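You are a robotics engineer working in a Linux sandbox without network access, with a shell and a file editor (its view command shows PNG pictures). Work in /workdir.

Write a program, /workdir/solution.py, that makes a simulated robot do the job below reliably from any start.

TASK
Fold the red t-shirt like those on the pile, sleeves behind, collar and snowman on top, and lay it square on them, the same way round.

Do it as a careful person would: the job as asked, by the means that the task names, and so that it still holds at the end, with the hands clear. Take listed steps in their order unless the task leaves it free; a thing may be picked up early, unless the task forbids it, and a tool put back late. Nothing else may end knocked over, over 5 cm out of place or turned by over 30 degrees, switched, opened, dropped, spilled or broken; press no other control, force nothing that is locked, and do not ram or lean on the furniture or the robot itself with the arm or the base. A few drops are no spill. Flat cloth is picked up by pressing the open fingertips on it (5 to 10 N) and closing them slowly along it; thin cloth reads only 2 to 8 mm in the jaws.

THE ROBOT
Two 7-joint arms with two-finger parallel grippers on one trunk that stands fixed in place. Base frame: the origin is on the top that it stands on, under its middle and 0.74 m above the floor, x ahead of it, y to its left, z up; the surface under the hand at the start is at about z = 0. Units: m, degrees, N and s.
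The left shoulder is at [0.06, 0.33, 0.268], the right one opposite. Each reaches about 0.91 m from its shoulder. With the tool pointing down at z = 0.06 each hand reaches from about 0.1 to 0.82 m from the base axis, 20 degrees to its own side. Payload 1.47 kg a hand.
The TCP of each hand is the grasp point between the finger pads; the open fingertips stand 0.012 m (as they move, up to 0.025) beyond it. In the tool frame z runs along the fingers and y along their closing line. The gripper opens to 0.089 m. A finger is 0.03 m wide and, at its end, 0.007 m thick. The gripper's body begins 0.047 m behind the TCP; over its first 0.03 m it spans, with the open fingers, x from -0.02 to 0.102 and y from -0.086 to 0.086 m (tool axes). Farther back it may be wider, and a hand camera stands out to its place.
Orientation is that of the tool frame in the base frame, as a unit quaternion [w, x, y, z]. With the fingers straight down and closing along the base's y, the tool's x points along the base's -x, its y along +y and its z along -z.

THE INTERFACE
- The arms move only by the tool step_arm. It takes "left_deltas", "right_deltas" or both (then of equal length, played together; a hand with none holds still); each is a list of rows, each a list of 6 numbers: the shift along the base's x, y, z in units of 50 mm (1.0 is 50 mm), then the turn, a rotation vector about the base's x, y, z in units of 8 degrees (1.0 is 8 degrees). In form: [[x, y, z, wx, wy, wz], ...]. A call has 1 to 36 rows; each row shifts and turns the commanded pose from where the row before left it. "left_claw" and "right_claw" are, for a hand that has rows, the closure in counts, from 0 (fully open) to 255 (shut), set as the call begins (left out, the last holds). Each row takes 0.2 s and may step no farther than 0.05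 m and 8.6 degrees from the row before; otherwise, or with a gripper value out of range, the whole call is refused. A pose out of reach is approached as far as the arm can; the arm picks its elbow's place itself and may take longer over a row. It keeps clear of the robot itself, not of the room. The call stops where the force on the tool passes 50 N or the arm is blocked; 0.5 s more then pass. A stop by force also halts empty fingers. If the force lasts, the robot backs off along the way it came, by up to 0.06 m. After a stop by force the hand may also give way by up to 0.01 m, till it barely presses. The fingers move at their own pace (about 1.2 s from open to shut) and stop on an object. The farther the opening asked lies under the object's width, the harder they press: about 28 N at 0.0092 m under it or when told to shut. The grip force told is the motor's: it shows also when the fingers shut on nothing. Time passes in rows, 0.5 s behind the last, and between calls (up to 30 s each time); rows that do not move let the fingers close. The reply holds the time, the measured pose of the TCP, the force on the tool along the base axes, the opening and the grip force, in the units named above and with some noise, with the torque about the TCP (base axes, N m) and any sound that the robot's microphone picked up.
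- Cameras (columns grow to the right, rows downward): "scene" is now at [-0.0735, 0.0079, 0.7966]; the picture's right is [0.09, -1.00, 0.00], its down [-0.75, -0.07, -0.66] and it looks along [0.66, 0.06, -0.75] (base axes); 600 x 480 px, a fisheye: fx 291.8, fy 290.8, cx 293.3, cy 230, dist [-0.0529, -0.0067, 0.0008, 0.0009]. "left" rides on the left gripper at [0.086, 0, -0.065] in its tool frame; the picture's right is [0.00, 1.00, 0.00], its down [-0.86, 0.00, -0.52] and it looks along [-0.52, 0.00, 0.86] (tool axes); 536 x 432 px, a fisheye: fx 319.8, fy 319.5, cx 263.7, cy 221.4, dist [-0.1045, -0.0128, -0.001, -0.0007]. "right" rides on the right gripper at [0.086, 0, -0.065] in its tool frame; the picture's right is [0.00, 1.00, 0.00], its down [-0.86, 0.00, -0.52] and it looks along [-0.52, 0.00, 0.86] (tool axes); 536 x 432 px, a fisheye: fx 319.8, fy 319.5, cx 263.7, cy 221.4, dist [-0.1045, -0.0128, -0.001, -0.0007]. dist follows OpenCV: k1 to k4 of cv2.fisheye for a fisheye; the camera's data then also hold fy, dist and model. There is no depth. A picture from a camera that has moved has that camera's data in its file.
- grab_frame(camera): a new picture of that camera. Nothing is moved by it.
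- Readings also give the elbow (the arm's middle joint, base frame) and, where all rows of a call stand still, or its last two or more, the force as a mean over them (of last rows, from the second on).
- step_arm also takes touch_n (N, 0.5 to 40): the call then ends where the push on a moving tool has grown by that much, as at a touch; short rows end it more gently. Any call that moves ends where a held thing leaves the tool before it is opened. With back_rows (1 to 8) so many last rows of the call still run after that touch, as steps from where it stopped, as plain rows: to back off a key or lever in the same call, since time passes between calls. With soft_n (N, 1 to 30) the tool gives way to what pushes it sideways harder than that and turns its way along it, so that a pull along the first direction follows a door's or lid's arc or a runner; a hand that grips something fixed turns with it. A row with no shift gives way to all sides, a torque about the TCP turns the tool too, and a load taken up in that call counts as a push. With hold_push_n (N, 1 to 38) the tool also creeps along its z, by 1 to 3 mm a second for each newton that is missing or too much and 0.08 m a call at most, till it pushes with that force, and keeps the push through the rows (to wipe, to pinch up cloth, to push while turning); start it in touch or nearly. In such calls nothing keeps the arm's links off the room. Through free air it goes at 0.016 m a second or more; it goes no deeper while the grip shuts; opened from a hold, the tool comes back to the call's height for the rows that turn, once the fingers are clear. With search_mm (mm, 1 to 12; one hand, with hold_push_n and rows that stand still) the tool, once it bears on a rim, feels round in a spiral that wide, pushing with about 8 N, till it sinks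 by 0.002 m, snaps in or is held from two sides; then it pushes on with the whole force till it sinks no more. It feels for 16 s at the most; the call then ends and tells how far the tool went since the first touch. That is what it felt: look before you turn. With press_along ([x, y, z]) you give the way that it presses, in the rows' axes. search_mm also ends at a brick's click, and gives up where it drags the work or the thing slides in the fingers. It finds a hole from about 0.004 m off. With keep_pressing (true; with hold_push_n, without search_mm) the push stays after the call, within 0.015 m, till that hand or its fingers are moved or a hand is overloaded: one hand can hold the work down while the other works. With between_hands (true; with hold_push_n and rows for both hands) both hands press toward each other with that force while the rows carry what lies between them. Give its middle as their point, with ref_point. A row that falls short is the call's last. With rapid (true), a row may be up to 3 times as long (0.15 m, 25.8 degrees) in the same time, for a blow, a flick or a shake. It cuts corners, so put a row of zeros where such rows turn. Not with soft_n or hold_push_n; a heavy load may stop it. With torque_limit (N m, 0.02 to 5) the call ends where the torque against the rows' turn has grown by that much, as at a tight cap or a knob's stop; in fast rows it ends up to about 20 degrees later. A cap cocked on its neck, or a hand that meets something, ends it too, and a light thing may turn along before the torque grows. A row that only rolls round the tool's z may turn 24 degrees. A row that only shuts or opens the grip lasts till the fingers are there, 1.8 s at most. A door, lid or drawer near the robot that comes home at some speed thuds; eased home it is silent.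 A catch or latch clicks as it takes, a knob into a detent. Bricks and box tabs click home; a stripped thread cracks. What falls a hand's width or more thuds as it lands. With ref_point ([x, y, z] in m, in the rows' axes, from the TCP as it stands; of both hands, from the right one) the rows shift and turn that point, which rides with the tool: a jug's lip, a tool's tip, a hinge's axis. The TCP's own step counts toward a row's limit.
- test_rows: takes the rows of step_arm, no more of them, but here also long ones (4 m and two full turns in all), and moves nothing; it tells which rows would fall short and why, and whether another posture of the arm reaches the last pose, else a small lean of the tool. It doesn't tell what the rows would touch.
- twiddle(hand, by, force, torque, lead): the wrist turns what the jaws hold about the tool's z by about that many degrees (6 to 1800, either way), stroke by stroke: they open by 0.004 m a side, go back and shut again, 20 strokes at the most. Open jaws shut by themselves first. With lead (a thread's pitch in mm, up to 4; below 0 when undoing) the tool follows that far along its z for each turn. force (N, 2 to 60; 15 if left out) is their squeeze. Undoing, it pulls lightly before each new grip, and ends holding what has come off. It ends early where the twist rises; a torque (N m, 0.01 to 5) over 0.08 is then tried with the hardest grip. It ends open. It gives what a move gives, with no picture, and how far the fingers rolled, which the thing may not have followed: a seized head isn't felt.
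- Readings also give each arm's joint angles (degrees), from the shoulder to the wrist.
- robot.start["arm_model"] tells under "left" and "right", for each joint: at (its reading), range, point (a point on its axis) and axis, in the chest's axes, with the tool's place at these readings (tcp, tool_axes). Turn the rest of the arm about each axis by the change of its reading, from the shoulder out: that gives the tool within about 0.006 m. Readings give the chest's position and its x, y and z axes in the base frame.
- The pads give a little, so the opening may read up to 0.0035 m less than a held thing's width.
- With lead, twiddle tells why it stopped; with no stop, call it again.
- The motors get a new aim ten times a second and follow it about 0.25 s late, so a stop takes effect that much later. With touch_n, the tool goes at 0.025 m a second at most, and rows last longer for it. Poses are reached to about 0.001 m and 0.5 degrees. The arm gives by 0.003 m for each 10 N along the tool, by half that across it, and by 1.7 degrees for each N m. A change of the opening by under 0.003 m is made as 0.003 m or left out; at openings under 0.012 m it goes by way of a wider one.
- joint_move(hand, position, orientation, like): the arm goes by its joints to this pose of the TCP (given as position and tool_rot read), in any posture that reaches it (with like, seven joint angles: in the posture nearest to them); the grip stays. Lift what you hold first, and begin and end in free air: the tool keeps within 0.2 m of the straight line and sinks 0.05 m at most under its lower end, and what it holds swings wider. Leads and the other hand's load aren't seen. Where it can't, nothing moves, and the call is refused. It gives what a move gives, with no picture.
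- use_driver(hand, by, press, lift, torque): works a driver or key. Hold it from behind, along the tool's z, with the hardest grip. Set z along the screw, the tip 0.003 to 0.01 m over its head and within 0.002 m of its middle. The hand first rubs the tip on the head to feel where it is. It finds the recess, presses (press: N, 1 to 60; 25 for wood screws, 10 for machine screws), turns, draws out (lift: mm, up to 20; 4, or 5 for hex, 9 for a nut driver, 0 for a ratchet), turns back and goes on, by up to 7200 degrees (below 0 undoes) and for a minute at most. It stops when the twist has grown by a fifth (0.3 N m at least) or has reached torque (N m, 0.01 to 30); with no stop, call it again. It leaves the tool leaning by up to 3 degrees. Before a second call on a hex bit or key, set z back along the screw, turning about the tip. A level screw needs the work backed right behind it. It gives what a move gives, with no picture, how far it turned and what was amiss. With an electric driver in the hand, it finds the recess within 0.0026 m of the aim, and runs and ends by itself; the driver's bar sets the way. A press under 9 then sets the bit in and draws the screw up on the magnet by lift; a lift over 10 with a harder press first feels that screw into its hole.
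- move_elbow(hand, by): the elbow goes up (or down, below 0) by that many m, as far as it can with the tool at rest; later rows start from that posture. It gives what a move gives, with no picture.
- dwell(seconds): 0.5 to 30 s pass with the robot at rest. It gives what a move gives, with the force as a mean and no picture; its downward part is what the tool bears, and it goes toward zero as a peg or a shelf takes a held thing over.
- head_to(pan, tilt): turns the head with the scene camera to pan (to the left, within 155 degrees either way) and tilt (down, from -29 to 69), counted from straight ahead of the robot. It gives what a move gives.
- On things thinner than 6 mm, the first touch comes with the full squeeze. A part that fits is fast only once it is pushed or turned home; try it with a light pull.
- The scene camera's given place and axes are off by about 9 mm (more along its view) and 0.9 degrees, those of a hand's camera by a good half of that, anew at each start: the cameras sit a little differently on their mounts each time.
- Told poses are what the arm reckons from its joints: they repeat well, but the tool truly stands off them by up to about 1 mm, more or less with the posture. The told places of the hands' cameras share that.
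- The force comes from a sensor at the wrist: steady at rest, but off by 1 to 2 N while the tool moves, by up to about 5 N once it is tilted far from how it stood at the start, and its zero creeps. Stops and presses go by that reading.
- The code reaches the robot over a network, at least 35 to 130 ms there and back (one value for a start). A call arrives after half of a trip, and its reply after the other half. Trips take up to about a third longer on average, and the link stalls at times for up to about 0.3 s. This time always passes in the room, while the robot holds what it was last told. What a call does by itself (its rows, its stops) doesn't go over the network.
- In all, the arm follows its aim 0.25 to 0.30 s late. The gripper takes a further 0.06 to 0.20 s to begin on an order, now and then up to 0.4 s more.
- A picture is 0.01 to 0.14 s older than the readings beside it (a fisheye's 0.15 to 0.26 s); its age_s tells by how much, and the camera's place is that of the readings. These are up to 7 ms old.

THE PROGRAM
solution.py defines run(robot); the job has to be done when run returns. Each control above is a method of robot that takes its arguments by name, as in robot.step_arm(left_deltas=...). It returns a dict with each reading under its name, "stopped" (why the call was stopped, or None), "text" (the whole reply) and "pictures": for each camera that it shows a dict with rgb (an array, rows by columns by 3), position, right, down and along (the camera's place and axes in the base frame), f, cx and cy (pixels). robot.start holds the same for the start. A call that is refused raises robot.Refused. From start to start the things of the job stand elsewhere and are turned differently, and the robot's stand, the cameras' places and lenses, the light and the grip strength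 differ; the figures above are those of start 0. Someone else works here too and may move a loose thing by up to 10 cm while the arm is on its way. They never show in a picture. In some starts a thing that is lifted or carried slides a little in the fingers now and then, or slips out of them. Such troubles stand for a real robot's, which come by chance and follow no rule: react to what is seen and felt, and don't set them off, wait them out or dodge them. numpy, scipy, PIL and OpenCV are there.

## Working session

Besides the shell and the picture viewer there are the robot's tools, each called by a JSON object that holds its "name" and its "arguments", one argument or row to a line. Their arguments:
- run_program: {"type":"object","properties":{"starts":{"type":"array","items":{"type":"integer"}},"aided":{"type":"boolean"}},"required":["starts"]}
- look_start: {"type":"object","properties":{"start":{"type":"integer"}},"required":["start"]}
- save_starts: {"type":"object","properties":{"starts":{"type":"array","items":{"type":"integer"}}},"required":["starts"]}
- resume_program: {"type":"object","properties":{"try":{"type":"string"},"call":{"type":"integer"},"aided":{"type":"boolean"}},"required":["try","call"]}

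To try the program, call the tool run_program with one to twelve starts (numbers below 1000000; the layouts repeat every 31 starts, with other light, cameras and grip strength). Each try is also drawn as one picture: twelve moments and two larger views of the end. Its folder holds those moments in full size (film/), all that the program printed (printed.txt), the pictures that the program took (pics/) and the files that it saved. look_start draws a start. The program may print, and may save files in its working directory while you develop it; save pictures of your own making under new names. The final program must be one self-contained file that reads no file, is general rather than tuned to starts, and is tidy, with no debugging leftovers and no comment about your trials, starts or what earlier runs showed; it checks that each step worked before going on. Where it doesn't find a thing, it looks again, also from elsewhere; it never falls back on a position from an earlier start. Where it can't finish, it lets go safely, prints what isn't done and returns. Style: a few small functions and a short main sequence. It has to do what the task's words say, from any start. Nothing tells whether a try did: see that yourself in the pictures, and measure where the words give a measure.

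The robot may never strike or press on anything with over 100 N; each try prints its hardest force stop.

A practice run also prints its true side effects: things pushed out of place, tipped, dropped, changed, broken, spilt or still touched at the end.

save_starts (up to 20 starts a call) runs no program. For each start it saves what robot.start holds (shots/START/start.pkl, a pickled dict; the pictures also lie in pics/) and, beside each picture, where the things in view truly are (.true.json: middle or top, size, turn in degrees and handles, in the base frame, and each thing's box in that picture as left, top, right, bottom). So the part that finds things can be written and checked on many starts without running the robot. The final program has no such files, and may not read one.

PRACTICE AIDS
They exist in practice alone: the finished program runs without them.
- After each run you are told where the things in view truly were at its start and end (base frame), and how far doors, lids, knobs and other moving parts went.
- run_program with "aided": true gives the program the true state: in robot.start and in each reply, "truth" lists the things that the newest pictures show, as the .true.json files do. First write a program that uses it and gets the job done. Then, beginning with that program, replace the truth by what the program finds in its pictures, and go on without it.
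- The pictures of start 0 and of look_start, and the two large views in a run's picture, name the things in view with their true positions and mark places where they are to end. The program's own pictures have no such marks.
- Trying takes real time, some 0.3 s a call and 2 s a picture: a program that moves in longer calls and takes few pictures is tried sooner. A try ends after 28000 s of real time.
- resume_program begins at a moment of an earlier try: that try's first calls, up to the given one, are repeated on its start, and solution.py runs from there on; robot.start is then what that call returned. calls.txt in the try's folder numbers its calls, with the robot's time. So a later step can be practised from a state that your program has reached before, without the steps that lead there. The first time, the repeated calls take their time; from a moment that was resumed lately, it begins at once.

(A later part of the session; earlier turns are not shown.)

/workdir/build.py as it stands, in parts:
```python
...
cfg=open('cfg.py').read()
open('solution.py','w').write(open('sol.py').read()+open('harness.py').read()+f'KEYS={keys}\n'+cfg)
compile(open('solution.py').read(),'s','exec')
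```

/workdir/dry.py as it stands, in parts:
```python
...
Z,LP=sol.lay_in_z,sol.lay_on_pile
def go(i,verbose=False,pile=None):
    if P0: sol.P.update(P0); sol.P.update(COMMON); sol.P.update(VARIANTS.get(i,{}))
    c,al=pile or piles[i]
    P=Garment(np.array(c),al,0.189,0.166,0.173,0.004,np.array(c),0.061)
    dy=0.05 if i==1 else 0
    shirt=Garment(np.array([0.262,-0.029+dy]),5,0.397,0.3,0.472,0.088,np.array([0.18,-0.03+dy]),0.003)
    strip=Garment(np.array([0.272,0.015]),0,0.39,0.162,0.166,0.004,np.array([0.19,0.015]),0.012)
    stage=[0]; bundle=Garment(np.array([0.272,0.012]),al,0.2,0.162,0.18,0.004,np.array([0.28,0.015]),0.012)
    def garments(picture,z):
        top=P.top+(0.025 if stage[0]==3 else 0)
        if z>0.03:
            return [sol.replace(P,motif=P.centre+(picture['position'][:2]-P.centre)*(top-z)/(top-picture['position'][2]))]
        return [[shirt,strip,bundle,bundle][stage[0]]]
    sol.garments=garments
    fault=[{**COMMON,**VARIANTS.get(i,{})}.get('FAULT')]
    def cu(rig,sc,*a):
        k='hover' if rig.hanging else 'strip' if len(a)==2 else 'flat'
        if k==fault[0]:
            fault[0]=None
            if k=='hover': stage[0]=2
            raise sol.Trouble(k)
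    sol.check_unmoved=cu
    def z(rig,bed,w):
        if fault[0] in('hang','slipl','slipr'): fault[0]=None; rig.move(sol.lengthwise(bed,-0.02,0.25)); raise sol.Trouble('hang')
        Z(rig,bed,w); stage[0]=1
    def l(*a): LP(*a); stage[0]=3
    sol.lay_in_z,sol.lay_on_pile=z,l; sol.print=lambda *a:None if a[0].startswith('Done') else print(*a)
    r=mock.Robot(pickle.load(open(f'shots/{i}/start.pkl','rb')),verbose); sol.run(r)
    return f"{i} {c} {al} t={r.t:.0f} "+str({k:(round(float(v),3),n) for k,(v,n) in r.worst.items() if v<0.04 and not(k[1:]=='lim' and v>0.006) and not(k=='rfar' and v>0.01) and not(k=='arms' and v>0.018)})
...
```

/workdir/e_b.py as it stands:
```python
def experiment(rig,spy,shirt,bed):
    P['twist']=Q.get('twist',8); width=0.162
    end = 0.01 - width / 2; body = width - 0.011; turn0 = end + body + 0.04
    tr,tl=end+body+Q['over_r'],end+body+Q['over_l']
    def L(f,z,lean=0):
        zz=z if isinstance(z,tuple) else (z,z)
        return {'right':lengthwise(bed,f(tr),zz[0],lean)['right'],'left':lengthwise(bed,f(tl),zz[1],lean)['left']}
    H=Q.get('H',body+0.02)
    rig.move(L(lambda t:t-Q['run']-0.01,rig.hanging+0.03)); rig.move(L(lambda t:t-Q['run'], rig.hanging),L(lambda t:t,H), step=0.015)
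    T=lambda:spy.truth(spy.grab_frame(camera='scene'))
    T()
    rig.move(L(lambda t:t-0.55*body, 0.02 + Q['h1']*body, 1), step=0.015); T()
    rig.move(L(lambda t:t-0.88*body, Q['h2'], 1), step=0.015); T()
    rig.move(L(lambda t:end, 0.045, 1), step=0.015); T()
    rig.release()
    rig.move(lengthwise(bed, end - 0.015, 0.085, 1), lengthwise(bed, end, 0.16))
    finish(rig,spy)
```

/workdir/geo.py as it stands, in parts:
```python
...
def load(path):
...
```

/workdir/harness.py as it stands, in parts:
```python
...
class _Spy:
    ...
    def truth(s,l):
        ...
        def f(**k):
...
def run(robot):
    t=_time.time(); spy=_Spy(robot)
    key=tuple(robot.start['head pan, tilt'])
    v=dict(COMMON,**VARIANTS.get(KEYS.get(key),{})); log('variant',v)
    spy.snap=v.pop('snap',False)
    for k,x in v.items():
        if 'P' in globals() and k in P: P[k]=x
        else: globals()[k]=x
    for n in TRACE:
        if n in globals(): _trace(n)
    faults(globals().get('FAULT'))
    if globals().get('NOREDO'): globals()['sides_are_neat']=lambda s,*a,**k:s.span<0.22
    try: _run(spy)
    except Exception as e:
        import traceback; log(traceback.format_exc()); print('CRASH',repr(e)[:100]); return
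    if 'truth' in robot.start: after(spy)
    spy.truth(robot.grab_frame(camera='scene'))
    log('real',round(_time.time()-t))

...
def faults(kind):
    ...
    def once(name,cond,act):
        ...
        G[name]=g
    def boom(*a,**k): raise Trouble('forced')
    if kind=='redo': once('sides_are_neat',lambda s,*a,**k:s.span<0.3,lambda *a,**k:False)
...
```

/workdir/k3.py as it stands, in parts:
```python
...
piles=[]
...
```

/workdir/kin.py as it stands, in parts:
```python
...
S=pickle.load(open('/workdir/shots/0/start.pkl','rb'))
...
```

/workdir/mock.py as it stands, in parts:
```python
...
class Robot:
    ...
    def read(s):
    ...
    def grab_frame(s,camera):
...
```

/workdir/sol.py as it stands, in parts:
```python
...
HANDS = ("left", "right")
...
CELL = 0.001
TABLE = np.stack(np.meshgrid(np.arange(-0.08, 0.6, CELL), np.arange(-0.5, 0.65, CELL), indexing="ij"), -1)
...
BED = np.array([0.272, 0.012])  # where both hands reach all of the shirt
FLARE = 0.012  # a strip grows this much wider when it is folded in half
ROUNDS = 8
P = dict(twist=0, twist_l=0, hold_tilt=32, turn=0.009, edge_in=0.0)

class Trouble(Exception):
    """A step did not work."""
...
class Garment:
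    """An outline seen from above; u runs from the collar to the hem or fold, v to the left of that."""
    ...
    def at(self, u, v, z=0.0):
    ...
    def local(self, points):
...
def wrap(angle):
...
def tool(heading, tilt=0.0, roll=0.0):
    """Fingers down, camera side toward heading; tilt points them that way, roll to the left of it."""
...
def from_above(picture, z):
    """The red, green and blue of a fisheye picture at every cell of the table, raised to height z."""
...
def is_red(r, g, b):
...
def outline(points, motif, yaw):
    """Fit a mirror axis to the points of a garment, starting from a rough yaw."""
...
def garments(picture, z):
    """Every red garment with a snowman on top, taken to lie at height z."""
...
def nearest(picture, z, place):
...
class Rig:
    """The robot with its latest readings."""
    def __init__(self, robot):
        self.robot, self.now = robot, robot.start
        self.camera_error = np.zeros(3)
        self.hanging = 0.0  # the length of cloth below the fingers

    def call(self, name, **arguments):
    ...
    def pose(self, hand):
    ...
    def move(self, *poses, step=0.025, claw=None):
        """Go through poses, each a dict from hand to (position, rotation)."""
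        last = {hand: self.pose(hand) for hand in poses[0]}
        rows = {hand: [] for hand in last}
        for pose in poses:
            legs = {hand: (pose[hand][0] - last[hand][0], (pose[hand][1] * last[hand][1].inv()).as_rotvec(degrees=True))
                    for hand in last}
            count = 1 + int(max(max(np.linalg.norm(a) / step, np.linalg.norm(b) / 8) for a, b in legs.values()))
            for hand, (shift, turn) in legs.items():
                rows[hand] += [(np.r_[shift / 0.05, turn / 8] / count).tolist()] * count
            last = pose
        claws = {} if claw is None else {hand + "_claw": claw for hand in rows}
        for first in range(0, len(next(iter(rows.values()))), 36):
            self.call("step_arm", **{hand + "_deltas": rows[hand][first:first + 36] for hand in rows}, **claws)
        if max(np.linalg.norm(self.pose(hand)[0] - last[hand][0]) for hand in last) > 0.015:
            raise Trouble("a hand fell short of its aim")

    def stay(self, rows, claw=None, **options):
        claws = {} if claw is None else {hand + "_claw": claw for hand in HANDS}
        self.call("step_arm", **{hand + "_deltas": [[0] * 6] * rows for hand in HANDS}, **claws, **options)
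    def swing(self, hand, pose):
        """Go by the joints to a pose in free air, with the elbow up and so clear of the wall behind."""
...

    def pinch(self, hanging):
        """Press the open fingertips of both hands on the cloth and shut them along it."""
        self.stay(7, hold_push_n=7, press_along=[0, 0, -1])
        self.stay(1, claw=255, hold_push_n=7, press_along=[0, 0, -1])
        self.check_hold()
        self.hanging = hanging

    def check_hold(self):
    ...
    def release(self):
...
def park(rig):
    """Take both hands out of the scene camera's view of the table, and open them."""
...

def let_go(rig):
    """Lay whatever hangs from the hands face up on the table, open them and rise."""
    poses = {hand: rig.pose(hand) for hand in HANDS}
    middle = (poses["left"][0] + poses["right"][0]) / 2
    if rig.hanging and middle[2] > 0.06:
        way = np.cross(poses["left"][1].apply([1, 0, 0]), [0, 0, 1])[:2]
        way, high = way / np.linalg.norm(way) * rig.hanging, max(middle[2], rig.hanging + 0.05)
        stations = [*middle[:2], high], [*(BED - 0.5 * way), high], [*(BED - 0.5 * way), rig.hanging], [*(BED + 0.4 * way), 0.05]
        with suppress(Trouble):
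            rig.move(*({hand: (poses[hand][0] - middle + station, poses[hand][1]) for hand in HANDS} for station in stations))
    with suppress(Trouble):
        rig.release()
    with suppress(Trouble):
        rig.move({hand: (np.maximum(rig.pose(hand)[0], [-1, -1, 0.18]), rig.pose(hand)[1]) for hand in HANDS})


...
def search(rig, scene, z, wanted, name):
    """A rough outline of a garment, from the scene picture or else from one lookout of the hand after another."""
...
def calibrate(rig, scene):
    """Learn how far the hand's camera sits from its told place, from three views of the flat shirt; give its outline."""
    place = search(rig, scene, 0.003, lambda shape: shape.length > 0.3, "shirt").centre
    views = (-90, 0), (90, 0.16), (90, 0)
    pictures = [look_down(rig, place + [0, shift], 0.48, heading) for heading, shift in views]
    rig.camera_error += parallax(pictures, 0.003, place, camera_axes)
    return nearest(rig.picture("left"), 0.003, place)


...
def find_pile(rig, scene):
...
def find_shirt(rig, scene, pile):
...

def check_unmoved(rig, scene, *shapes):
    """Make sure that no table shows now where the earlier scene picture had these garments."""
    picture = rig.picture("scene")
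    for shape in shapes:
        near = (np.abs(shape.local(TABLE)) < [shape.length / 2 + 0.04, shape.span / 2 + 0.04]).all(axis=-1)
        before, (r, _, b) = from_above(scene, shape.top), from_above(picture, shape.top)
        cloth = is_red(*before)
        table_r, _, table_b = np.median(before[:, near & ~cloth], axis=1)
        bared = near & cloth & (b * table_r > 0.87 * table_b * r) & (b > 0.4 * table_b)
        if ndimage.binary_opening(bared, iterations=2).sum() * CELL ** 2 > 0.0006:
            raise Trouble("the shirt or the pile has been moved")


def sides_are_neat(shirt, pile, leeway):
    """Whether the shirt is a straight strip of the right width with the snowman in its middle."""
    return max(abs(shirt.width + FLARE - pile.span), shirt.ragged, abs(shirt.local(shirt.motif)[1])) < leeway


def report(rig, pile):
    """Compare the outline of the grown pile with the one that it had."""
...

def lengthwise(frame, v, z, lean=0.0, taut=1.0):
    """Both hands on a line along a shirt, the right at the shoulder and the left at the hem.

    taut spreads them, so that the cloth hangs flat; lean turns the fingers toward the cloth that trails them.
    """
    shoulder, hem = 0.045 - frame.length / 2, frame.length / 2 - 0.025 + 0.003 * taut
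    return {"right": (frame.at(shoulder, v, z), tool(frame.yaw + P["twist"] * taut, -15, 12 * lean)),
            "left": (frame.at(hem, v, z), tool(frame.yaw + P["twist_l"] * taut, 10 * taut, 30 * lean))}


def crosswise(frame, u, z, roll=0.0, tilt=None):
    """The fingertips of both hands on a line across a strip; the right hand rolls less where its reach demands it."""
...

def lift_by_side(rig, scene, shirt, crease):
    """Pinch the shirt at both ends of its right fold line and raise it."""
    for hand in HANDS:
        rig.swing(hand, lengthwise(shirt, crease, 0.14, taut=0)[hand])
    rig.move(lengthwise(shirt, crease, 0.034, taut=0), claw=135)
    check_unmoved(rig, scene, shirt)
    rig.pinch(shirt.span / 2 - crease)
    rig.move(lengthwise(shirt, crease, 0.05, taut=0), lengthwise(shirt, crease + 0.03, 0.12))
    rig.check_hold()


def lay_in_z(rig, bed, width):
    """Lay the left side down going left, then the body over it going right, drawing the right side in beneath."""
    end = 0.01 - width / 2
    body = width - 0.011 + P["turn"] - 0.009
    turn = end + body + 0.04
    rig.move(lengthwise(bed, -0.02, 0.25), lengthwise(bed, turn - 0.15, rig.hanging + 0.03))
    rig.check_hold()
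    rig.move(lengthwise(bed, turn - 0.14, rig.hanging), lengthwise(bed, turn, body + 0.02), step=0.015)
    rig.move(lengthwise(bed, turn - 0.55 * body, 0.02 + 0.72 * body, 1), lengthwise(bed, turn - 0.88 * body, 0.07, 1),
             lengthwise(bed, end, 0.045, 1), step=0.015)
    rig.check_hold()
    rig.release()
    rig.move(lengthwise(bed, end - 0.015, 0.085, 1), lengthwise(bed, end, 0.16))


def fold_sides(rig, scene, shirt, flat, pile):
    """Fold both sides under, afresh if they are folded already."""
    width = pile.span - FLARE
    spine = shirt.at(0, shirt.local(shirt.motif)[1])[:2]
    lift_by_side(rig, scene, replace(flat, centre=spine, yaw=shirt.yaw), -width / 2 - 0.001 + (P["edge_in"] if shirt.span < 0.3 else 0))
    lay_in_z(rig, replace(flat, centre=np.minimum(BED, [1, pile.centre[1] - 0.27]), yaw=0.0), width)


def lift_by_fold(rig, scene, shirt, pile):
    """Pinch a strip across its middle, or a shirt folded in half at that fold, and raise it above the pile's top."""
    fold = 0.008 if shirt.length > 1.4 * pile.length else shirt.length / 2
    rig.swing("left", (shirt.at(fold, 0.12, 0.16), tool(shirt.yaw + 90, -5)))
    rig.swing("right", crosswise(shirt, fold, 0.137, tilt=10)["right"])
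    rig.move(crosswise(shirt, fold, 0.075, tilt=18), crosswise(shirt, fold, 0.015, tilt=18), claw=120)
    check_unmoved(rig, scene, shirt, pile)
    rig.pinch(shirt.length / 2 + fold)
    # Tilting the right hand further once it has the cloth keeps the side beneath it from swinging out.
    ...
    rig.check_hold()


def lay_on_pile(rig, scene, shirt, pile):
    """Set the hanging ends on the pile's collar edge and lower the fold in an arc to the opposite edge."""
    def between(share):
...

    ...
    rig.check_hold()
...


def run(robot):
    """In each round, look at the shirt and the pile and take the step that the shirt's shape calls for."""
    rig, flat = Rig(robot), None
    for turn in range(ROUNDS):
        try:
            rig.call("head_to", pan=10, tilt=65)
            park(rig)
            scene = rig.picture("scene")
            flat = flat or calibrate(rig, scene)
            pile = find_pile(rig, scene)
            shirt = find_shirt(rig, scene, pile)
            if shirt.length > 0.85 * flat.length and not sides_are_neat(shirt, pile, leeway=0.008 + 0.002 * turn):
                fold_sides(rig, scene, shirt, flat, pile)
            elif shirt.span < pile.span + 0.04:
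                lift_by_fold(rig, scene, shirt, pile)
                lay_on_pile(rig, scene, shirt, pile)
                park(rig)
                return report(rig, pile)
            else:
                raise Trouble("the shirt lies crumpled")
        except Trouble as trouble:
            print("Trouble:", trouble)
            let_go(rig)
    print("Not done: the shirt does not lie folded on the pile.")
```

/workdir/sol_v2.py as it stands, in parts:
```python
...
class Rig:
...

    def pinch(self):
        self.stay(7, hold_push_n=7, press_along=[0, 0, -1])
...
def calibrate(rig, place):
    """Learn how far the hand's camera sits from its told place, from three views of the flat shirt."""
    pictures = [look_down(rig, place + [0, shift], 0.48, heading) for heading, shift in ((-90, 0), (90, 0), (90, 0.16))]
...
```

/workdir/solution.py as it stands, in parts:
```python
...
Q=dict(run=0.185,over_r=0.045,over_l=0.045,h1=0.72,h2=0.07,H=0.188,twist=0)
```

{"name": "resume_program", "arguments": {
  "try": "022_start33",
  "call": 32,
  "aided": true
}}

```text
start 33: the program ran to its end; ended at 75 s after 17 calls; force stops 0; side effects: none; picture: runs/029_start33/film.png
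truly, at the start (base frame, m): red t-shirt middle [0.255, -0.03, 0.002], its own corners (two of the hem, then the upper outer ends) [[0.473, -0.163, 0.002], [0.446, 0.137, 0.003], [0.134, 0.19, 0.003], [0.174, -0.269, 0.003]], the middle of its top edge [0.076, -0.046, 0.002], 100% lying open; folded red t-shirt middle [0.281, 0.327, 0.051], turned 79.0 degrees; folded red t-shirt middle [0.284, 0.334, 0.03], turned 80.0 degrees; yarn peg middle [0.253, -0.52, 0.065], turned 90.0 degrees; folded red t-shirt middle [0.278, 0.329, 0.01], turned 78.0 degrees; yarn peg middle [0.253, -0.575, 0.065], turned 90.0 degrees; yarn peg middle [0.197, -0.52, 0.065], turned 90.0 degrees; swift arm middle [0.37, -0.63, 0.008], turned 90.0 degrees; yarn peg middle [0.197, -0.575, 0.065], turned 90.0 degrees
truly, at the end (base frame, m): red t-shirt middle [0.265, 0.008, 0.007], its own corners (two of the hem, then the upper outer ends) [[0.463, -0.015, 0.002], [0.467, 0.033, 0.001], [0.187, -0.058, 0.001], [0.161, 0.063, 0.009]], the middle of its top edge [0.088, 0.009, 0.002], 49% lying open; yarn peg middle [0.253, -0.52, 0.065], turned 90.0 degrees; yarn peg middle [0.197, -0.52, 0.065], turned 90.0 degrees; yarn peg middle [0.253, -0.575, 0.065], turned 90.0 degrees; yarn peg middle [0.197, -0.575, 0.065], turned 90.0 degrees; peg block middle [0.225, -0.59, 0.015], turned 90.0 degrees; swift arm middle [0.37, -0.63, 0.008], turned 90.0 degrees
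c=[0.272, 0.022] yaw=1.0 L=0.387 W=0.156 span=0.161 rag=0.003 motif=[-0.077, 0.001] top=0.012
```

{"name": "resume_program", "arguments": {
  "try": "022_start35",
  "call": 32,
  "aided": true
}}

```text
start 35: the program ran to its end; ended at 83 s after 17 calls; force stops 0; side effects: none; picture: runs/030_start35/film.png
truly, at the start (base frame, m): red t-shirt middle [0.255, -0.03, 0.002], its own corners (two of the hem, then the upper outer ends) [[0.473, -0.163, 0.002], [0.446, 0.137, 0.003], [0.134, 0.19, 0.003], [0.174, -0.269, 0.003]], the middle of its top edge [0.076, -0.046, 0.002], 100% lying open; folded red t-shirt middle [0.309, 0.38, 0.051], turned 96.0 degrees; folded red t-shirt middle [0.309, 0.384, 0.03], turned 97.0 degrees; folded red t-shirt middle [0.304, 0.377, 0.01], turned 94.0 degrees; yarn peg middle [0.253, -0.52, 0.065], turned 90.0 degrees
truly, at the end (base frame, m): red t-shirt middle [0.27, 0.009, 0.007], its own corners (two of the hem, then the upper outer ends) [[0.47, -0.036, 0.002], [0.469, 0.043, 0.001], [0.179, -0.036, 0.001], [0.178, 0.065, 0.011]], the middle of its top edge [0.093, 0.008, 0.002], 53% lying open; yarn peg middle [0.253, -0.52, 0.065], turned 90.0 degrees; yarn peg middle [0.197, -0.52, 0.065], turned 90.0 degrees; yarn peg middle [0.253, -0.575, 0.065], turned 90.0 degrees; yarn peg middle [0.197, -0.575, 0.065], turned 90.0 degrees; peg block middle [0.225, -0.59, 0.015], turned 90.0 degrees; swift arm middle [0.37, -0.63, 0.008], turned 90.0 degrees
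c=[0.268, 0.012] yaw=0.6 L=0.384 W=0.164 span=0.175 rag=0.009 motif=[-0.075, -0.006] top=0.012
```

```bash
cd /workdir; python3 xs.py 029 030 | cut -c1-200
```

```text
029_start33 (run=0.185,over_r=0.045,over_l=0.045,h1=0.72,h2=0.07,H=0.188,twist=0)
   slvL -22 -22 -22 -60 -58 | hemL 68 68 67 38 33 | slvR 109 105 106 62 63 | hemR 125 65 28 -12 -15 | top 0.021
030_start35 (run=0.185,over_r=0.045,over_l=0.045,h1=0.72,h2=0.07,H=0.188,twist=0)
   slvL -4 -4 -4 -37 -36 | hemL 71 72 72 46 43 | slvR 111 113 111 64 65 | hemR 127 59 19 -33 -36 | top 0.03
```

View /workdir/tmp/s.png

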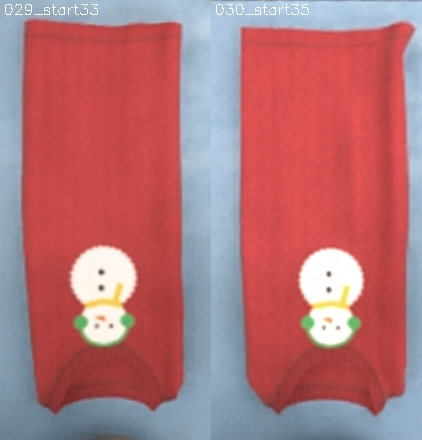

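```bash
cd /workdir && sh bx.sh e_b.py "run=0.185,over_r=0.02,over_l=0.025,h1=0.72,h2=0.07,H=0.188,twist=0"
```

```text
(no output)
```

{"name": "resume_program", "arguments": {
  "try": "022_start33",
  "call": 32,
  "aided": true
}}

```text
start 33: the program ran to its end; ended at 75 s after 17 calls; force stops 0; side effects: none; picture: runs/031_start33/film.png
truly, at the start (base frame, m): red t-shirt middle [0.255, -0.03, 0.002], its own corners (two of the hem, then the upper outer ends) [[0.473, -0.163, 0.002], [0.446, 0.137, 0.003], [0.134, 0.19, 0.003], [0.174, -0.269, 0.003]], the middle of its top edge [0.076, -0.046, 0.002], 100% lying open; folded red t-shirt middle [0.281, 0.327, 0.051], turned 79.0 degrees; folded red t-shirt middle [0.284, 0.334, 0.03], turned 80.0 degrees; yarn peg middle [0.253, -0.52, 0.065], turned 90.0 degrees; folded red t-shirt middle [0.278, 0.329, 0.01], turned 78.0 degrees; yarn peg middle [0.253, -0.575, 0.065], turned 90.0 degrees; yarn peg middle [0.197, -0.52, 0.065], turned 90.0 degrees; swift arm middle [0.37, -0.63, 0.008], turned 90.0 degrees; yarn peg middle [0.197, -0.575, 0.065], turned 90.0 degrees
truly, at the end (base frame, m): red t-shirt middle [0.265, 0.004, 0.007], its own corners (two of the hem, then the upper outer ends) [[0.462, -0.016, 0.002], [0.469, 0.031, 0.002], [0.183, -0.067, 0.001], [0.162, 0.061, 0.009]], the middle of its top edge [0.088, 0.007, 0.002], 50% lying open; yarn peg middle [0.253, -0.52, 0.065], turned 90.0 degrees; yarn peg middle [0.197, -0.52, 0.065], turned 90.0 degrees; yarn peg middle [0.253, -0.575, 0.065], turned 90.0 degrees; yarn peg middle [0.197, -0.575, 0.065], turned 90.0 degrees; peg block middle [0.225, -0.59, 0.015], turned 90.0 degrees; swift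 arm middle [0.37, -0.63, 0.008], turned 90.0 degrees
c=[0.273, 0.019] yaw=1.1 L=0.386 W=0.154 span=0.159 rag=0.003 motif=[-0.078, 0.002] top=0.012
```

{"name": "resume_program", "arguments": {
  "try": "022_start35",
  "call": 32,
  "aided": true
}}

```text
start 35: the program ran to its end; ended at 83 s after 17 calls; force stops 0; side effects: none; picture: runs/032_start35/film.png
truly, at the start (base frame, m): red t-shirt middle [0.255, -0.03, 0.002], its own corners (two of the hem, then the upper outer ends) [[0.473, -0.163, 0.002], [0.446, 0.137, 0.003], [0.134, 0.19, 0.003], [0.174, -0.269, 0.003]], the middle of its top edge [0.076, -0.046, 0.002], 100% lying open; folded red t-shirt middle [0.309, 0.38, 0.051], turned 96.0 degrees; folded red t-shirt middle [0.309, 0.384, 0.03], turned 97.0 degrees; folded red t-shirt middle [0.304, 0.377, 0.01], turned 94.0 degrees; yarn peg middle [0.253, -0.52, 0.065], turned 90.0 degrees
truly, at the end (base frame, m): red t-shirt middle [0.27, 0.008, 0.008], its own corners (two of the hem, then the upper outer ends) [[0.471, -0.036, 0.002], [0.469, 0.035, 0.001], [0.178, -0.039, 0.001], [0.179, 0.061, 0.012]], the middle of its top edge [0.092, 0.007, 0.002], 52% lying open; yarn peg middle [0.253, -0.52, 0.065], turned 90.0 degrees; yarn peg middle [0.197, -0.52, 0.065], turned 90.0 degrees; yarn peg middle [0.253, -0.575, 0.065], turned 90.0 degrees; yarn peg middle [0.197, -0.575, 0.065], turned 90.0 degrees; peg block middle [0.225, -0.59, 0.015], turned 90.0 degrees; swift arm middle [0.37, -0.63, 0.008], turned 90.0 degrees
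c=[0.266, 0.011] yaw=0.2 L=0.392 W=0.161 span=0.171 rag=0.007 motif=[-0.072, -0.005] top=0.012
```

```bash
cd /workdir; python3 xs.py 031 032 | cut -c1-200
```

```text
031_start33 (run=0.185,over_r=0.02,over_l=0.025,h1=0.72,h2=0.07,H=0.188,twist=0)
   slvL -48 -48 -48 -69 -67 | hemL 48 47 47 36 31 | slvR 85 82 82 60 61 | hemR 106 43 6 -13 -16 | top 0.022
032_start35 (run=0.185,over_r=0.02,over_l=0.025,h1=0.72,h2=0.07,H=0.188,twist=0)
   slvL -21 -21 -22 -39 -39 | hemL 52 53 53 37 35 | slvR 85 88 83 61 61 | hemR 106 37 -5 -33 -36 | top 0.03
```

View /workdir/tmp/s.png

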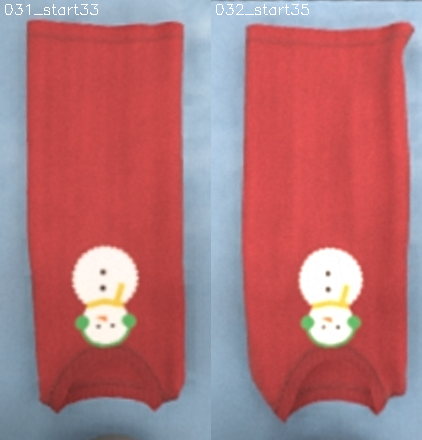

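```bash
cd /workdir && python3 - <<'E'
s=open('e_b.py').read()
s=s.replace("rig.move(L(lambda t:t-Q['run']-0.01,rig.hanging+0.03)); rig.move(L(lambda t:t-Q['run'], rig.hanging),L(lambda t:t,H), step=0.015)",
"rig.move(L(lambda t:t-Q['run'],rig.hanging+0.02)); rig.move(L(lambda t:t-Q['run2'], rig.hanging-Q['dip']), step=0.015); spy.truth(spy.grab_frame(camera='scene')); rig.move(L(lambda t:t,H), step=0.015)")
open('e_b.py','w').write(s)
E
sh bx.sh e_b.py "run=0.26,run2=0.095,dip=0.04,over_r=0.027,over_l=0.03,h1=0.72,h2=0.07,H=0.192,twist=0"
```

```text
(no output)
```

{"name": "resume_program", "arguments": {
  "try": "022_start33",
  "call": 32,
  "aided": true
}}

```text
start 33: the program ran to its end; ended at 76 s after 19 calls; force stops 0; side effects: none; picture: runs/033_start33/film.png
truly, at the start (base frame, m): red t-shirt middle [0.255, -0.03, 0.002], its own corners (two of the hem, then the upper outer ends) [[0.473, -0.163, 0.002], [0.446, 0.137, 0.003], [0.134, 0.19, 0.003], [0.174, -0.269, 0.003]], the middle of its top edge [0.076, -0.046, 0.002], 100% lying open; folded red t-shirt middle [0.281, 0.327, 0.051], turned 79.0 degrees; folded red t-shirt middle [0.284, 0.334, 0.03], turned 80.0 degrees; yarn peg middle [0.253, -0.52, 0.065], turned 90.0 degrees; folded red t-shirt middle [0.278, 0.329, 0.01], turned 78.0 degrees; yarn peg middle [0.253, -0.575, 0.065], turned 90.0 degrees; yarn peg middle [0.197, -0.52, 0.065], turned 90.0 degrees; swift arm middle [0.37, -0.63, 0.008], turned 90.0 degrees; yarn peg middle [0.197, -0.575, 0.065], turned 90.0 degrees
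truly, at the end (base frame, m): red t-shirt middle [0.264, 0.011, 0.007], its own corners (two of the hem, then the upper outer ends) [[0.461, -0.015, 0.002], [0.464, 0.042, 0.001], [0.177, -0.031, 0.001], [0.162, 0.061, 0.011]], the middle of its top edge [0.088, 0.008, 0.002], 54% lying open; yarn peg middle [0.253, -0.52, 0.065], turned 90.0 degrees; yarn peg middle [0.197, -0.52, 0.065], turned 90.0 degrees; yarn peg middle [0.253, -0.575, 0.065], turned 90.0 degrees; yarn peg middle [0.197, -0.575, 0.065], turned 90.0 degrees; peg block middle [0.225, -0.59, 0.015], turned 90.0 degrees; swift arm middle [0.37, -0.63, 0.008], turned 90.0 degrees
c=[0.272, 0.026] yaw=0.4 L=0.387 W=0.164 span=0.171 rag=0.004 motif=[-0.077, -0.007] top=0.012
```

{"name": "resume_program", "arguments": {
  "try": "022_start35",
  "call": 32,
  "aided": true
}}

```text
start 35: the program ran to its end; ended at 86 s after 19 calls; force stops 0; side effects: none; picture: runs/034_start35/film.png
truly, at the start (base frame, m): red t-shirt middle [0.255, -0.03, 0.002], its own corners (two of the hem, then the upper outer ends) [[0.473, -0.163, 0.002], [0.446, 0.137, 0.003], [0.134, 0.19, 0.003], [0.174, -0.269, 0.003]], the middle of its top edge [0.076, -0.046, 0.002], 100% lying open; folded red t-shirt middle [0.309, 0.38, 0.051], turned 96.0 degrees; folded red t-shirt middle [0.309, 0.384, 0.03], turned 97.0 degrees; folded red t-shirt middle [0.304, 0.377, 0.01], turned 94.0 degrees; yarn peg middle [0.253, -0.52, 0.065], turned 90.0 degrees
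truly, at the end (base frame, m): red t-shirt middle [0.27, 0.015, 0.007], its own corners (two of the hem, then the upper outer ends) [[0.47, -0.035, 0.002], [0.47, 0.066, 0.002], [0.178, -0.002, 0.001], [0.179, 0.062, 0.009]], the middle of its top edge [0.092, 0.006, 0.002], 57% lying open; yarn peg middle [0.253, -0.52, 0.065], turned 90.0 degrees; yarn peg middle [0.197, -0.52, 0.065], turned 90.0 degrees; yarn peg middle [0.253, -0.575, 0.065], turned 90.0 degrees; yarn peg middle [0.197, -0.575, 0.065], turned 90.0 degrees; peg block middle [0.225, -0.59, 0.015], turned 90.0 degrees; swift arm middle [0.37, -0.63, 0.008], turned 90.0 degrees
c=[0.269, 0.02] yaw=-0.1 L=0.384 W=0.173 span=0.187 rag=0.007 motif=[-0.075, -0.015] top=0.012
```

```bash
cd /workdir; python3 xs.py 033 034 | cut -c1-200
```

```text
033_start33 (run=0.26,run2=0.095,dip=0.04,over_r=0.027,over_l=0.03,h1=0.72,h2=0.07,H=0.192,twist=0)
   slvL -10 -8 -8 -8 -31 -31 | hemL 33 63 63 65 47 42 | slvR 6 98 95 91 60 61 | hemR 19 112 50 13 -12 -15 | top 0.026
034_start35 (run=0.26,run2=0.095,dip=0.04,over_r=0.027,over_l=0.03,h1=0.72,h2=0.07,H=0.192,twist=0)
   slvL 3 6 6 5 -3 -2 | hemL 24 69 70 70 67 66 | slvR -2 94 83 80 62 62 | hemR 16 109 42 -1 -32 -35 | top 0.031
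```

View /workdir/tmp/s.png

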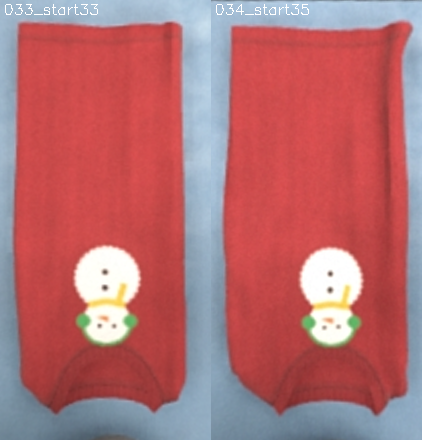

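```bash
cd /workdir && sh bx.sh e_b.py "run=0.27,run2=0.135,dip=0.055,over_r=0.04,over_l=0.04,h1=0.76,h2=0.075,H=0.196,twist=0"
```

```text
(no output)
```

{"name": "resume_program", "arguments": {
  "try": "022_start33",
  "call": 32,
  "aided": true
}}

```text
start 33: the program ran to its end; ended at 76 s after 19 calls; force stops 0; side effects: none; picture: runs/035_start33/film.png
truly, at the start (base frame, m): red t-shirt middle [0.255, -0.03, 0.002], its own corners (two of the hem, then the upper outer ends) [[0.473, -0.163, 0.002], [0.446, 0.137, 0.003], [0.134, 0.19, 0.003], [0.174, -0.269, 0.003]], the middle of its top edge [0.076, -0.046, 0.002], 100% lying open; folded red t-shirt middle [0.281, 0.327, 0.051], turned 79.0 degrees; folded red t-shirt middle [0.284, 0.334, 0.03], turned 80.0 degrees; yarn peg middle [0.253, -0.52, 0.065], turned 90.0 degrees; folded red t-shirt middle [0.278, 0.329, 0.01], turned 78.0 degrees; yarn peg middle [0.253, -0.575, 0.065], turned 90.0 degrees; yarn peg middle [0.197, -0.52, 0.065], turned 90.0 degrees; swift arm middle [0.37, -0.63, 0.008], turned 90.0 degrees; yarn peg middle [0.197, -0.575, 0.065], turned 90.0 degrees
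truly, at the end (base frame, m): red t-shirt middle [0.265, 0.008, 0.007], its own corners (two of the hem, then the upper outer ends) [[0.462, -0.016, 0.002], [0.466, 0.041, 0.001], [0.187, -0.054, 0.001], [0.162, 0.062, 0.013]], the middle of its top edge [0.088, 0.009, 0.002], 52% lying open; yarn peg middle [0.253, -0.52, 0.065], turned 90.0 degrees; yarn peg middle [0.197, -0.52, 0.065], turned 90.0 degrees; yarn peg middle [0.253, -0.575, 0.065], turned 90.0 degrees; yarn peg middle [0.197, -0.575, 0.065], turned 90.0 degrees; peg block middle [0.225, -0.59, 0.015], turned 90.0 degrees; swift arm middle [0.37, -0.63, 0.008], turned 90.0 degrees
c=[0.27, 0.023] yaw=1.6 L=0.389 W=0.165 span=0.170 rag=0.003 motif=[-0.075, -0.001] top=0.012
```

{"name": "resume_program", "arguments": {
  "try": "022_start35",
  "call": 32,
  "aided": true
}}

```text
start 35: the program ran to its end; ended at 85 s after 19 calls; force stops 0; side effects: none; picture: runs/036_start35/film.png
truly, at the start (base frame, m): red t-shirt middle [0.255, -0.03, 0.002], its own corners (two of the hem, then the upper outer ends) [[0.473, -0.163, 0.002], [0.446, 0.137, 0.003], [0.134, 0.19, 0.003], [0.174, -0.269, 0.003]], the middle of its top edge [0.076, -0.046, 0.002], 100% lying open; folded red t-shirt middle [0.309, 0.38, 0.051], turned 96.0 degrees; folded red t-shirt middle [0.309, 0.384, 0.03], turned 97.0 degrees; folded red t-shirt middle [0.304, 0.377, 0.01], turned 94.0 degrees; yarn peg middle [0.253, -0.52, 0.065], turned 90.0 degrees
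truly, at the end (base frame, m): red t-shirt middle [0.271, 0.008, 0.007], its own corners (two of the hem, then the upper outer ends) [[0.47, -0.034, 0.002], [0.47, 0.044, 0.001], [0.182, -0.044, 0.001], [0.179, 0.064, 0.009]], the middle of its top edge [0.093, 0.008, 0.002], 53% lying open; yarn peg middle [0.253, -0.52, 0.065], turned 90.0 degrees; yarn peg middle [0.197, -0.52, 0.065], turned 90.0 degrees; yarn peg middle [0.253, -0.575, 0.065], turned 90.0 degrees; yarn peg middle [0.197, -0.575, 0.065], turned 90.0 degrees; peg block middle [0.225, -0.59, 0.015], turned 90.0 degrees; swift arm middle [0.37, -0.63, 0.008], turned 90.0 degrees
c=[0.268, 0.013] yaw=1.6 L=0.383 W=0.165 span=0.175 rag=0.008 motif=[-0.075, -0.005] top=0.012
```

```bash
cd /workdir; python3 xs.py 035 036 | cut -c1-200; python3 - <<'E'
import glob,cv2,numpy as np
a=np.hstack([cv2.resize(cv2.imread(f)[150:310,205:349],(396,440),interpolation=cv2.INTER_CUBIC) for d in('035','036') for f in sorted(glob.glob(f'runs/{d}_start*/pics/*scene.png'))[1:2]])
cv2.imwrite('tmp/s.png',np.hstack([cv2.imread('tmp/s.png')[:440],a]))
E
```

```text
035_start33 (run=0.27,run2=0.135,dip=0.055,over_r=0.04,over_l=0.04,h1=0.76,h2=0.075,H=0.196,twist=0)
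   slvL -65 -26 -26 -26 -55 -54 | hemL 3 69 69 69 46 41 | slvR -24 105 100 99 61 62 | hemR -10 120 59 22 -13 -16 | top 0.028
036_start35 (run=0.27,run2=0.135,dip=0.055,over_r=0.04,over_l=0.04,h1=0.76,h2=0.075,H=0.196,twist=0)
   slvL -35 -14 -13 -14 -45 -44 | hemL -5 78 78 78 47 44 | slvR -31 108 101 99 63 64 | hemR -13 121 52 8 -33 -34 | top 0.03
```

View /workdir/tmp/s.png

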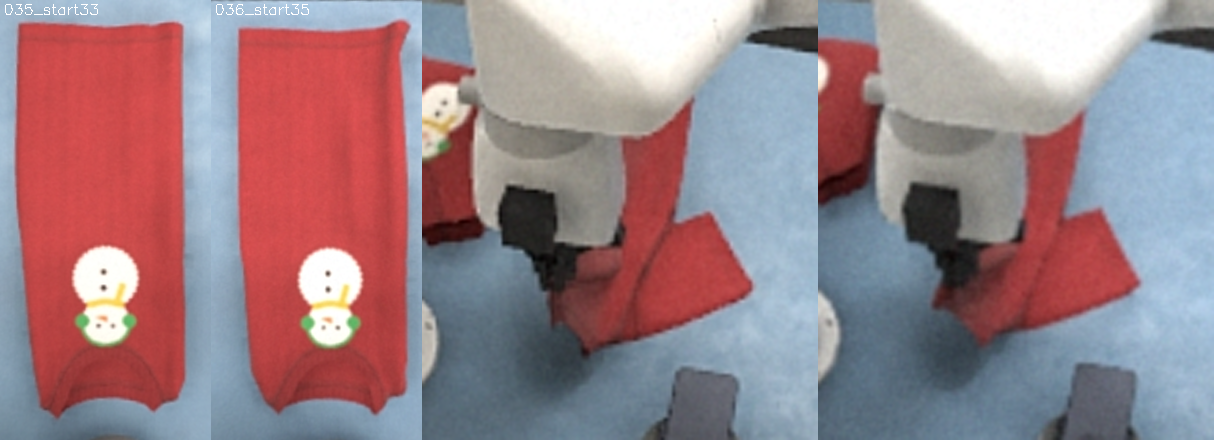

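```bash
cd /workdir && cp sol.py sol_v3.py && python3 - <<'E'
import re
s=open('sol.py').read()
def sub(a,b):
    global s
    assert s.count(a)==1,(s.count(a),a); s=s.replace(a,b)
def func(name,new):
    global s
    m=re.search(r'^def '+name+r'\(.*?(?=^(?:def |class |# ---)|\Z)',s,re.S|re.M); assert m,name
    s=s[:m.start()]+(new.strip('\n')+'\n\n\n' if new else '')+s[m.end():]
sub('P = dict(twist=0, twist_l=0, hold_tilt=32, turn=0.009, edge_in=0.0)','P = dict(hold_tilt=32, H=0.034, Hr=0.0, over=0.029, run=0.25, claw=135)')
sub('ROUNDS = 8','ROUNDS = 6')
sub("        self.hanging = 0.0  # the length of cloth below the fingers\n","        self.trail = []  # the poses passed since the cloth was pinched\n")
sub("""            raise Trouble("a hand fell short of its aim")
""","""            raise Trouble("a hand fell short of its aim")
        if self.trail:
            self.trail += poses
""")
sub("def pinch(self, hanging):","def pinch(self):")
sub("        self.hanging = hanging\n","        self.trail = [{hand: self.pose(hand) for hand in HANDS}]\n")
sub("        self.hanging = 0.0\n        self.stay(1, claw=170)","        self.trail = []\n        self.stay(1, claw=170)")
func('let_go','''
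def let_go(rig):
    """Take what the hands hold back the way it came, open them and rise."""
    if rig.trail:
        with suppress(Trouble):
            rig.move(*reversed(rig.trail))
    with suppress(Trouble):
        rig.release()
    poses = {hand: rig.pose(hand) for hand in HANDS}
    with suppress(Trouble):
        rig.move({hand: (np.r_[place[:2], max(place[2], 0.18)], rotation) for hand, (place, rotation) in poses.items()})
''')
func('check_unmoved','''
def has_moved(rig, scene, *shapes):
    """Whether the table shows now where the earlier scene picture had one of these garments."""
    picture = rig.picture("scene")
    for shape in shapes:
        before, (r, _, b) = from_above(scene, shape.top), from_above(picture, shape.top)
        cloth = is_red(*before)
        table_r, _, table_b = np.median(before[:, ~cloth & (np.linalg.norm(TABLE - BED, axis=-1) < 0.25)], axis=1)
        near = (np.abs(shape.local(TABLE)) < [shape.length / 2 + 0.04, shape.span / 2 + 0.04]).all(axis=-1)
        bared = near & cloth & (b * table_r > 0.87 * table_b * r) & (b > 0.4 * table_b)
        if ndimage.binary_opening(bared, iterations=2).sum() * CELL ** 2 > 0.0006:
            return True
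    return False
''')
func('sides_are_neat','')
func('lengthwise','''
def lengthwise(frame, v, z, lean=0.0, taut=1.0, zr=0.0):
    """Both hands on a line along a shirt, the right at the shoulder and the left at the hem.

    taut spreads them, so that the cloth hangs flat; lean turns the fingers toward the cloth that trails them.
    """
    shoulder, hem = 0.045 - frame.length / 2, frame.length / 2 - 0.025 + 0.003 * taut
    return {"right": (frame.at(shoulder, v, z + zr), tool(frame.yaw, -15, 12 * lean)),
            "left": (frame.at(hem, v, z), tool(frame.yaw, 10 * taut, 30 * lean))}
''')
func('lift_by_side','''
def lift_by_side(rig, scene, shirt, width):
    """Pinch the flat shirt at both ends of its right fold line and begin to raise it."""
    crease = -width / 2 - 0.001
    for hand in HANDS:
        rig.swing(hand, lengthwise(shirt, crease, 0.14, taut=0)[hand])
    rig.move(lengthwise(shirt, crease, 0.034, taut=0), claw=P["claw"])
    if has_moved(rig, scene, shirt):
        raise Trouble("the shirt has been moved")
    rig.pinch()
    rig.move(lengthwise(shirt, crease, 0.05, taut=0), lengthwise(shirt, crease + 0.03, 0.12))
    rig.check_hold()
''')
func('lay_in_z','''
def lay_in_z(rig, shirt, width):
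    """Drag the left side down flat going left, then lay the body over it going right, drawing the right side in beneath."""
    bed, hanging = replace(shirt, centre=BED, yaw=0.0), (shirt.span + width) / 2
    end = 0.01 - width / 2
    turn = end + width + P["over"]
    rig.move(lengthwise(bed, -0.04, 0.22), lengthwise(bed, turn - P["run"], hanging + 0.02))
    rig.check_hold()
    rig.move(lengthwise(bed, turn, width + P["H"], zr=P["Hr"]), step=0.015)
    rig.move(lengthwise(bed, turn - 0.51 * width, 0.83 * width, 1), lengthwise(bed, turn - 0.82 * width, 0.075, 1),
             lengthwise(bed, end, 0.045, 1), step=0.015)
    rig.check_hold()
    rig.release()
    rig.move(lengthwise(bed, end - 0.015, 0.085, 1), lengthwise(bed, end, 0.16))
''')
func('fold_sides','')
func('lift_by_fold','''
def lift_by_middle(rig, scene, strip, pile):
    """Pinch the strip across its middle and begin to raise it."""
    fold = 0.008
    rig.swing("left", (strip.at(fold, 0.12, 0.16), tool(strip.yaw + 90, -5)))
    rig.swing("right", crosswise(strip, fold, 0.137, tilt=10)["right"])
    rig.move(crosswise(strip, fold, 0.075, tilt=18), crosswise(strip, fold, 0.015, tilt=18), claw=120)
    if has_moved(rig, scene, strip, pile):
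        raise Trouble("the shirt or the pile has been moved")
    rig.pinch()
    # Tilting the right hand further once it has the cloth keeps the side beneath it from swinging out.
    rig.move(crosswise(strip, fold, 0.025, tilt=18), crosswise(strip, fold, 0.095), step=0.02)
    rig.check_hold()


def route(strip, pile):
    """The poses that take the hanging strip from above its place to above the pile's collar edge."""
    def station(share, u, roll):
        frame = replace(strip, centre=strip.centre + share * (pile.centre - strip.centre),
                        yaw=strip.yaw + share * wrap(pile.yaw - strip.yaw))
        return crosswise(frame, u, pile.top + strip.length / 2 + 0.005, roll)

    edge = -pile.length / 2 - 0.0155
    return [station(0, 0.008, 0), station(0.4, 0, 28), station(0.8, edge / 2, 55), station(1, edge, 55)]


def carry(rig, scene, strip, pile):
    """Take the strip to the pile; if that has been moved meanwhile, go back, look and aim anew. Give the pile."""
    rig.move(*route(strip, pile))
    if has_moved(rig, scene, pile):
        rig.move(*reversed(route(strip, pile)))
        before, after = (nearest(picture, pile.top, pile.centre) for picture in (scene, rig.picture("scene")))
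        pile = replace(pile, centre=pile.centre + after.motif - before.motif)
        rig.move(*route(strip, pile))
    rig.check_hold()
    return pile
''')
func('lay_on_pile','''
def lay_on_pile(rig, strip, pile):
    """Set the hanging ends on the pile's collar edge and lower the fold in an arc to the opposite edge."""
    goal = replace(pile, width=strip.width)
    start, end = -pile.length / 2 - 0.0155, pile.length / 2 - 0.018
    arc = [crosswise(goal, start + (end - 0.045 - start) * np.sin(a), pile.top + 0.03 + 0.136 * np.cos(a), 55 - 20 * np.sin(a))
           for a in np.radians([20, 40, 60, 85])]
    rig.move(crosswise(goal, start, pile.top + 0.161, 55), step=0.012)
    rig.move(*arc, crosswise(goal, end, pile.top + 0.025, 35), step=0.012)
    rig.check_hold()
    rig.release()
    rig.move(crosswise(goal, end + 0.02, pile.top + 0.065, 35), crosswise(goal, end + 0.005, pile.top + 0.125, 20), step=0.02)
    rig.move({"right": (np.array([0.35, -0.05, 0.25]), tool(90, 20))}, step=0.04)
''')
func('run','''
def run(robot):
    """In each round, look at the shirt and the pile and take the step that the shirt's shape calls for."""
    rig = Rig(robot)
    for _ in range(ROUNDS):
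        try:
            rig.call("head_to", pan=10, tilt=65)
            park(rig)
            scene = rig.picture("scene")
            if not rig.camera_error.any():
                calibrate(rig, scene)
            pile = find_pile(rig, scene)
            shirt = find_shirt(rig, scene, pile)
            if shirt.length > 1.8 * pile.length and shirt.span > 2.2 * pile.span:
                lift_by_side(rig, scene, shirt, pile.span - FLARE)
                lay_in_z(rig, shirt, pile.span - FLARE)
            elif shirt.length > 1.8 * pile.length and shirt.span < 1.3 * pile.span:
                lift_by_middle(rig, scene, shirt, pile)
                pile = carry(rig, scene, shirt, pile)
                lay_on_pile(rig, shirt, pile)
                park(rig)
                return report(rig, pile)
            else:
                raise Trouble("the shirt lies neither flat nor as a straight strip")
        except Trouble as trouble:
            print("Trouble:", trouble)
            let_go(rig)
    print("Not done: the shirt does not lie folded on the pile.")
''')
sub('''from three views of the flat shirt; give its outline."""''','''from three views of the flat shirt."""''')
sub('''    return nearest(rig.picture("left"), 0.003, place)\n''','')
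open('sol.py','w').write(s.rstrip('\n')+'\n')

h=open('harness.py').read()
h=h[:h.index('    def boom')]+'''    if kind=='hover': once('has_moved',lambda rig,*a:bool(rig.trail),lambda *a:True)
    if kind=='strip': once('has_moved',lambda rig,sc,*a:len(a)==2,lambda *a:True)
    if kind=='flat': once('has_moved',lambda *a:True,lambda *a:True)
    def boom(*a,**k): raise Trouble('forced')
    if kind=='lift': once('lay_in_z',lambda *a:True,boom)
    if kind=='lift2': once('carry',lambda *a:True,boom)
    if kind=='late': once('lay_on_pile',lambda *a:True,boom)
'''
h=h.replace("\n    if globals().get('NOREDO'): globals()['sides_are_neat']=lambda s,*a,**k:s.span<0.22","")
open('harness.py','w').write(h)
d=open('dry.py').read()
a=d.index("    def cu("); b=d.index("    def l(*a)")
d=d[:a]+'''    def cu(rig,sc,*a):
        k='hover' if rig.trail else 'strip' if len(a)==2 else 'flat'
        if k==fault[0]: fault[0]=None; return True
        return False
    sol.has_moved=cu
    def z(*a):
        if fault[0]=='lift': fault[0]=None; raise sol.Trouble('x')
        Z(*a); stage[0]=1
'''+d[b:]
d=d.replace("    def l(*a): LP(*a); stage[0]=3","    def l(*a):\n        if fault[0]=='late': fault[0]=None; raise sol.Trouble('x')\n        LP(*a); stage[0]=3").replace("c,al=pile or piles[i]","c,al=pile or piles[i%31]").replace("if i==1 else","if i%31==1 else")
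d=d.replace("    r=mock.Robot(","    sol.calibrate.__globals__['parallax']=(lambda f:lambda *a:f(*a)+1e-9)(PX)\n    r=mock.Robot(").replace("Z,LP=","PX=sol.parallax; Z,LP=")
open('dry.py','w').write(d)
E
cat > cfg.py <<'E'
COMMON=dict()
VARIANTS={1:dict(FAULT='hover'),16:dict(FAULT='late'),24:dict(FAULT='lift')}
TRACE=['nearest','measure_pile']
E
timeout 550 python3 dry.py 1 16 24 20 9 0 2>&1 | cut -c1-220 | tail -20
cat > hm.py <<'E'
import glob,sys,numpy as np,sol,geo,json
from k3 import piles
from scipy import ndimage
T=sol.TABLE
def area(p0,p1,shape):
    before,(r,_,b)=sol.from_above(p0,shape.top),sol.from_above(p1,shape.top); cloth=sol.is_red(*before)
    tr,_,tb=np.median(before[:,~cloth&(np.linalg.norm(T-sol.BED,axis=-1)<0.25)],axis=1)
    near=(np.abs(shape.local(T))<[shape.length/2+0.04,shape.span/2+0.04]).all(axis=-1)
    return ndimage.binary_opening(near&cloth&(b*tr>0.87*tb*r)&(b>0.4*tb),iterations=2).sum()
def ld(f):
    p=geo.load(f); return {k:np.array(v) if isinstance(v,list) else v for k,v in p.items()}
for pat in sys.argv[1:]:
  for d in sorted(glob.glob(f'runs/{pat}_start*')):
    n=int(d.split('start')[1]); S=[ld(f) for f in sorted(glob.glob(d+'/pics/*scene.png'))[1:6]]
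    if len(S)<5: continue
    c,al=piles[n%31]; P=sol.Garment(np.array(c),al,0.189,0.166,0.174,top=0.06)
    F=sol.Garment(np.array([0.262,-0.03+0.05*(n%31==1)]),5,0.397,0.3,0.472,top=0.003); St=sol.Garment(sol.BED,0,0.39,0.16,0.165,top=0.012)
    print(n,area(S[0],S[1],F),area(S[2],S[3],St),area(S[2],S[3],P),area(S[2],S[4],P),end=' | ')
E
python3 hm.py 022
```

```text
1 [0.25, 0.424] -20.0 t=111 {'arms': (0.011, 51)}
Trouble: x
16 [0.276, 0.336] 31.0 t=138 {'arms': (0.011, 58)}
Trouble: x
24 [0.272, 0.386] 25.0 t=130 {'arms': (0.011, 74)}
20 [0.28, 0.35] 22.0 t=101 {'arms': (0.011, 51)}
9 [0.318, 0.307] 25.0 t=101 {'arms': (0.011, 51)}
0 [0.268, 0.35] -14.0 t=101 {'arms': (0.011, 51)}
32 0 0 0 0 | 33 0 0 0 0 | 34 0 0 0 0 | 35 0 0 0 0 | 36 0 0 0 0 | 37 0 0 0 0 | 38 0 0 0 0 | 39 0 0 0 0 | 40 0 0 0 0 | 41 0 0 0 0 | 42 0 0 0 0 | 43 0 0 0 0 | 
```

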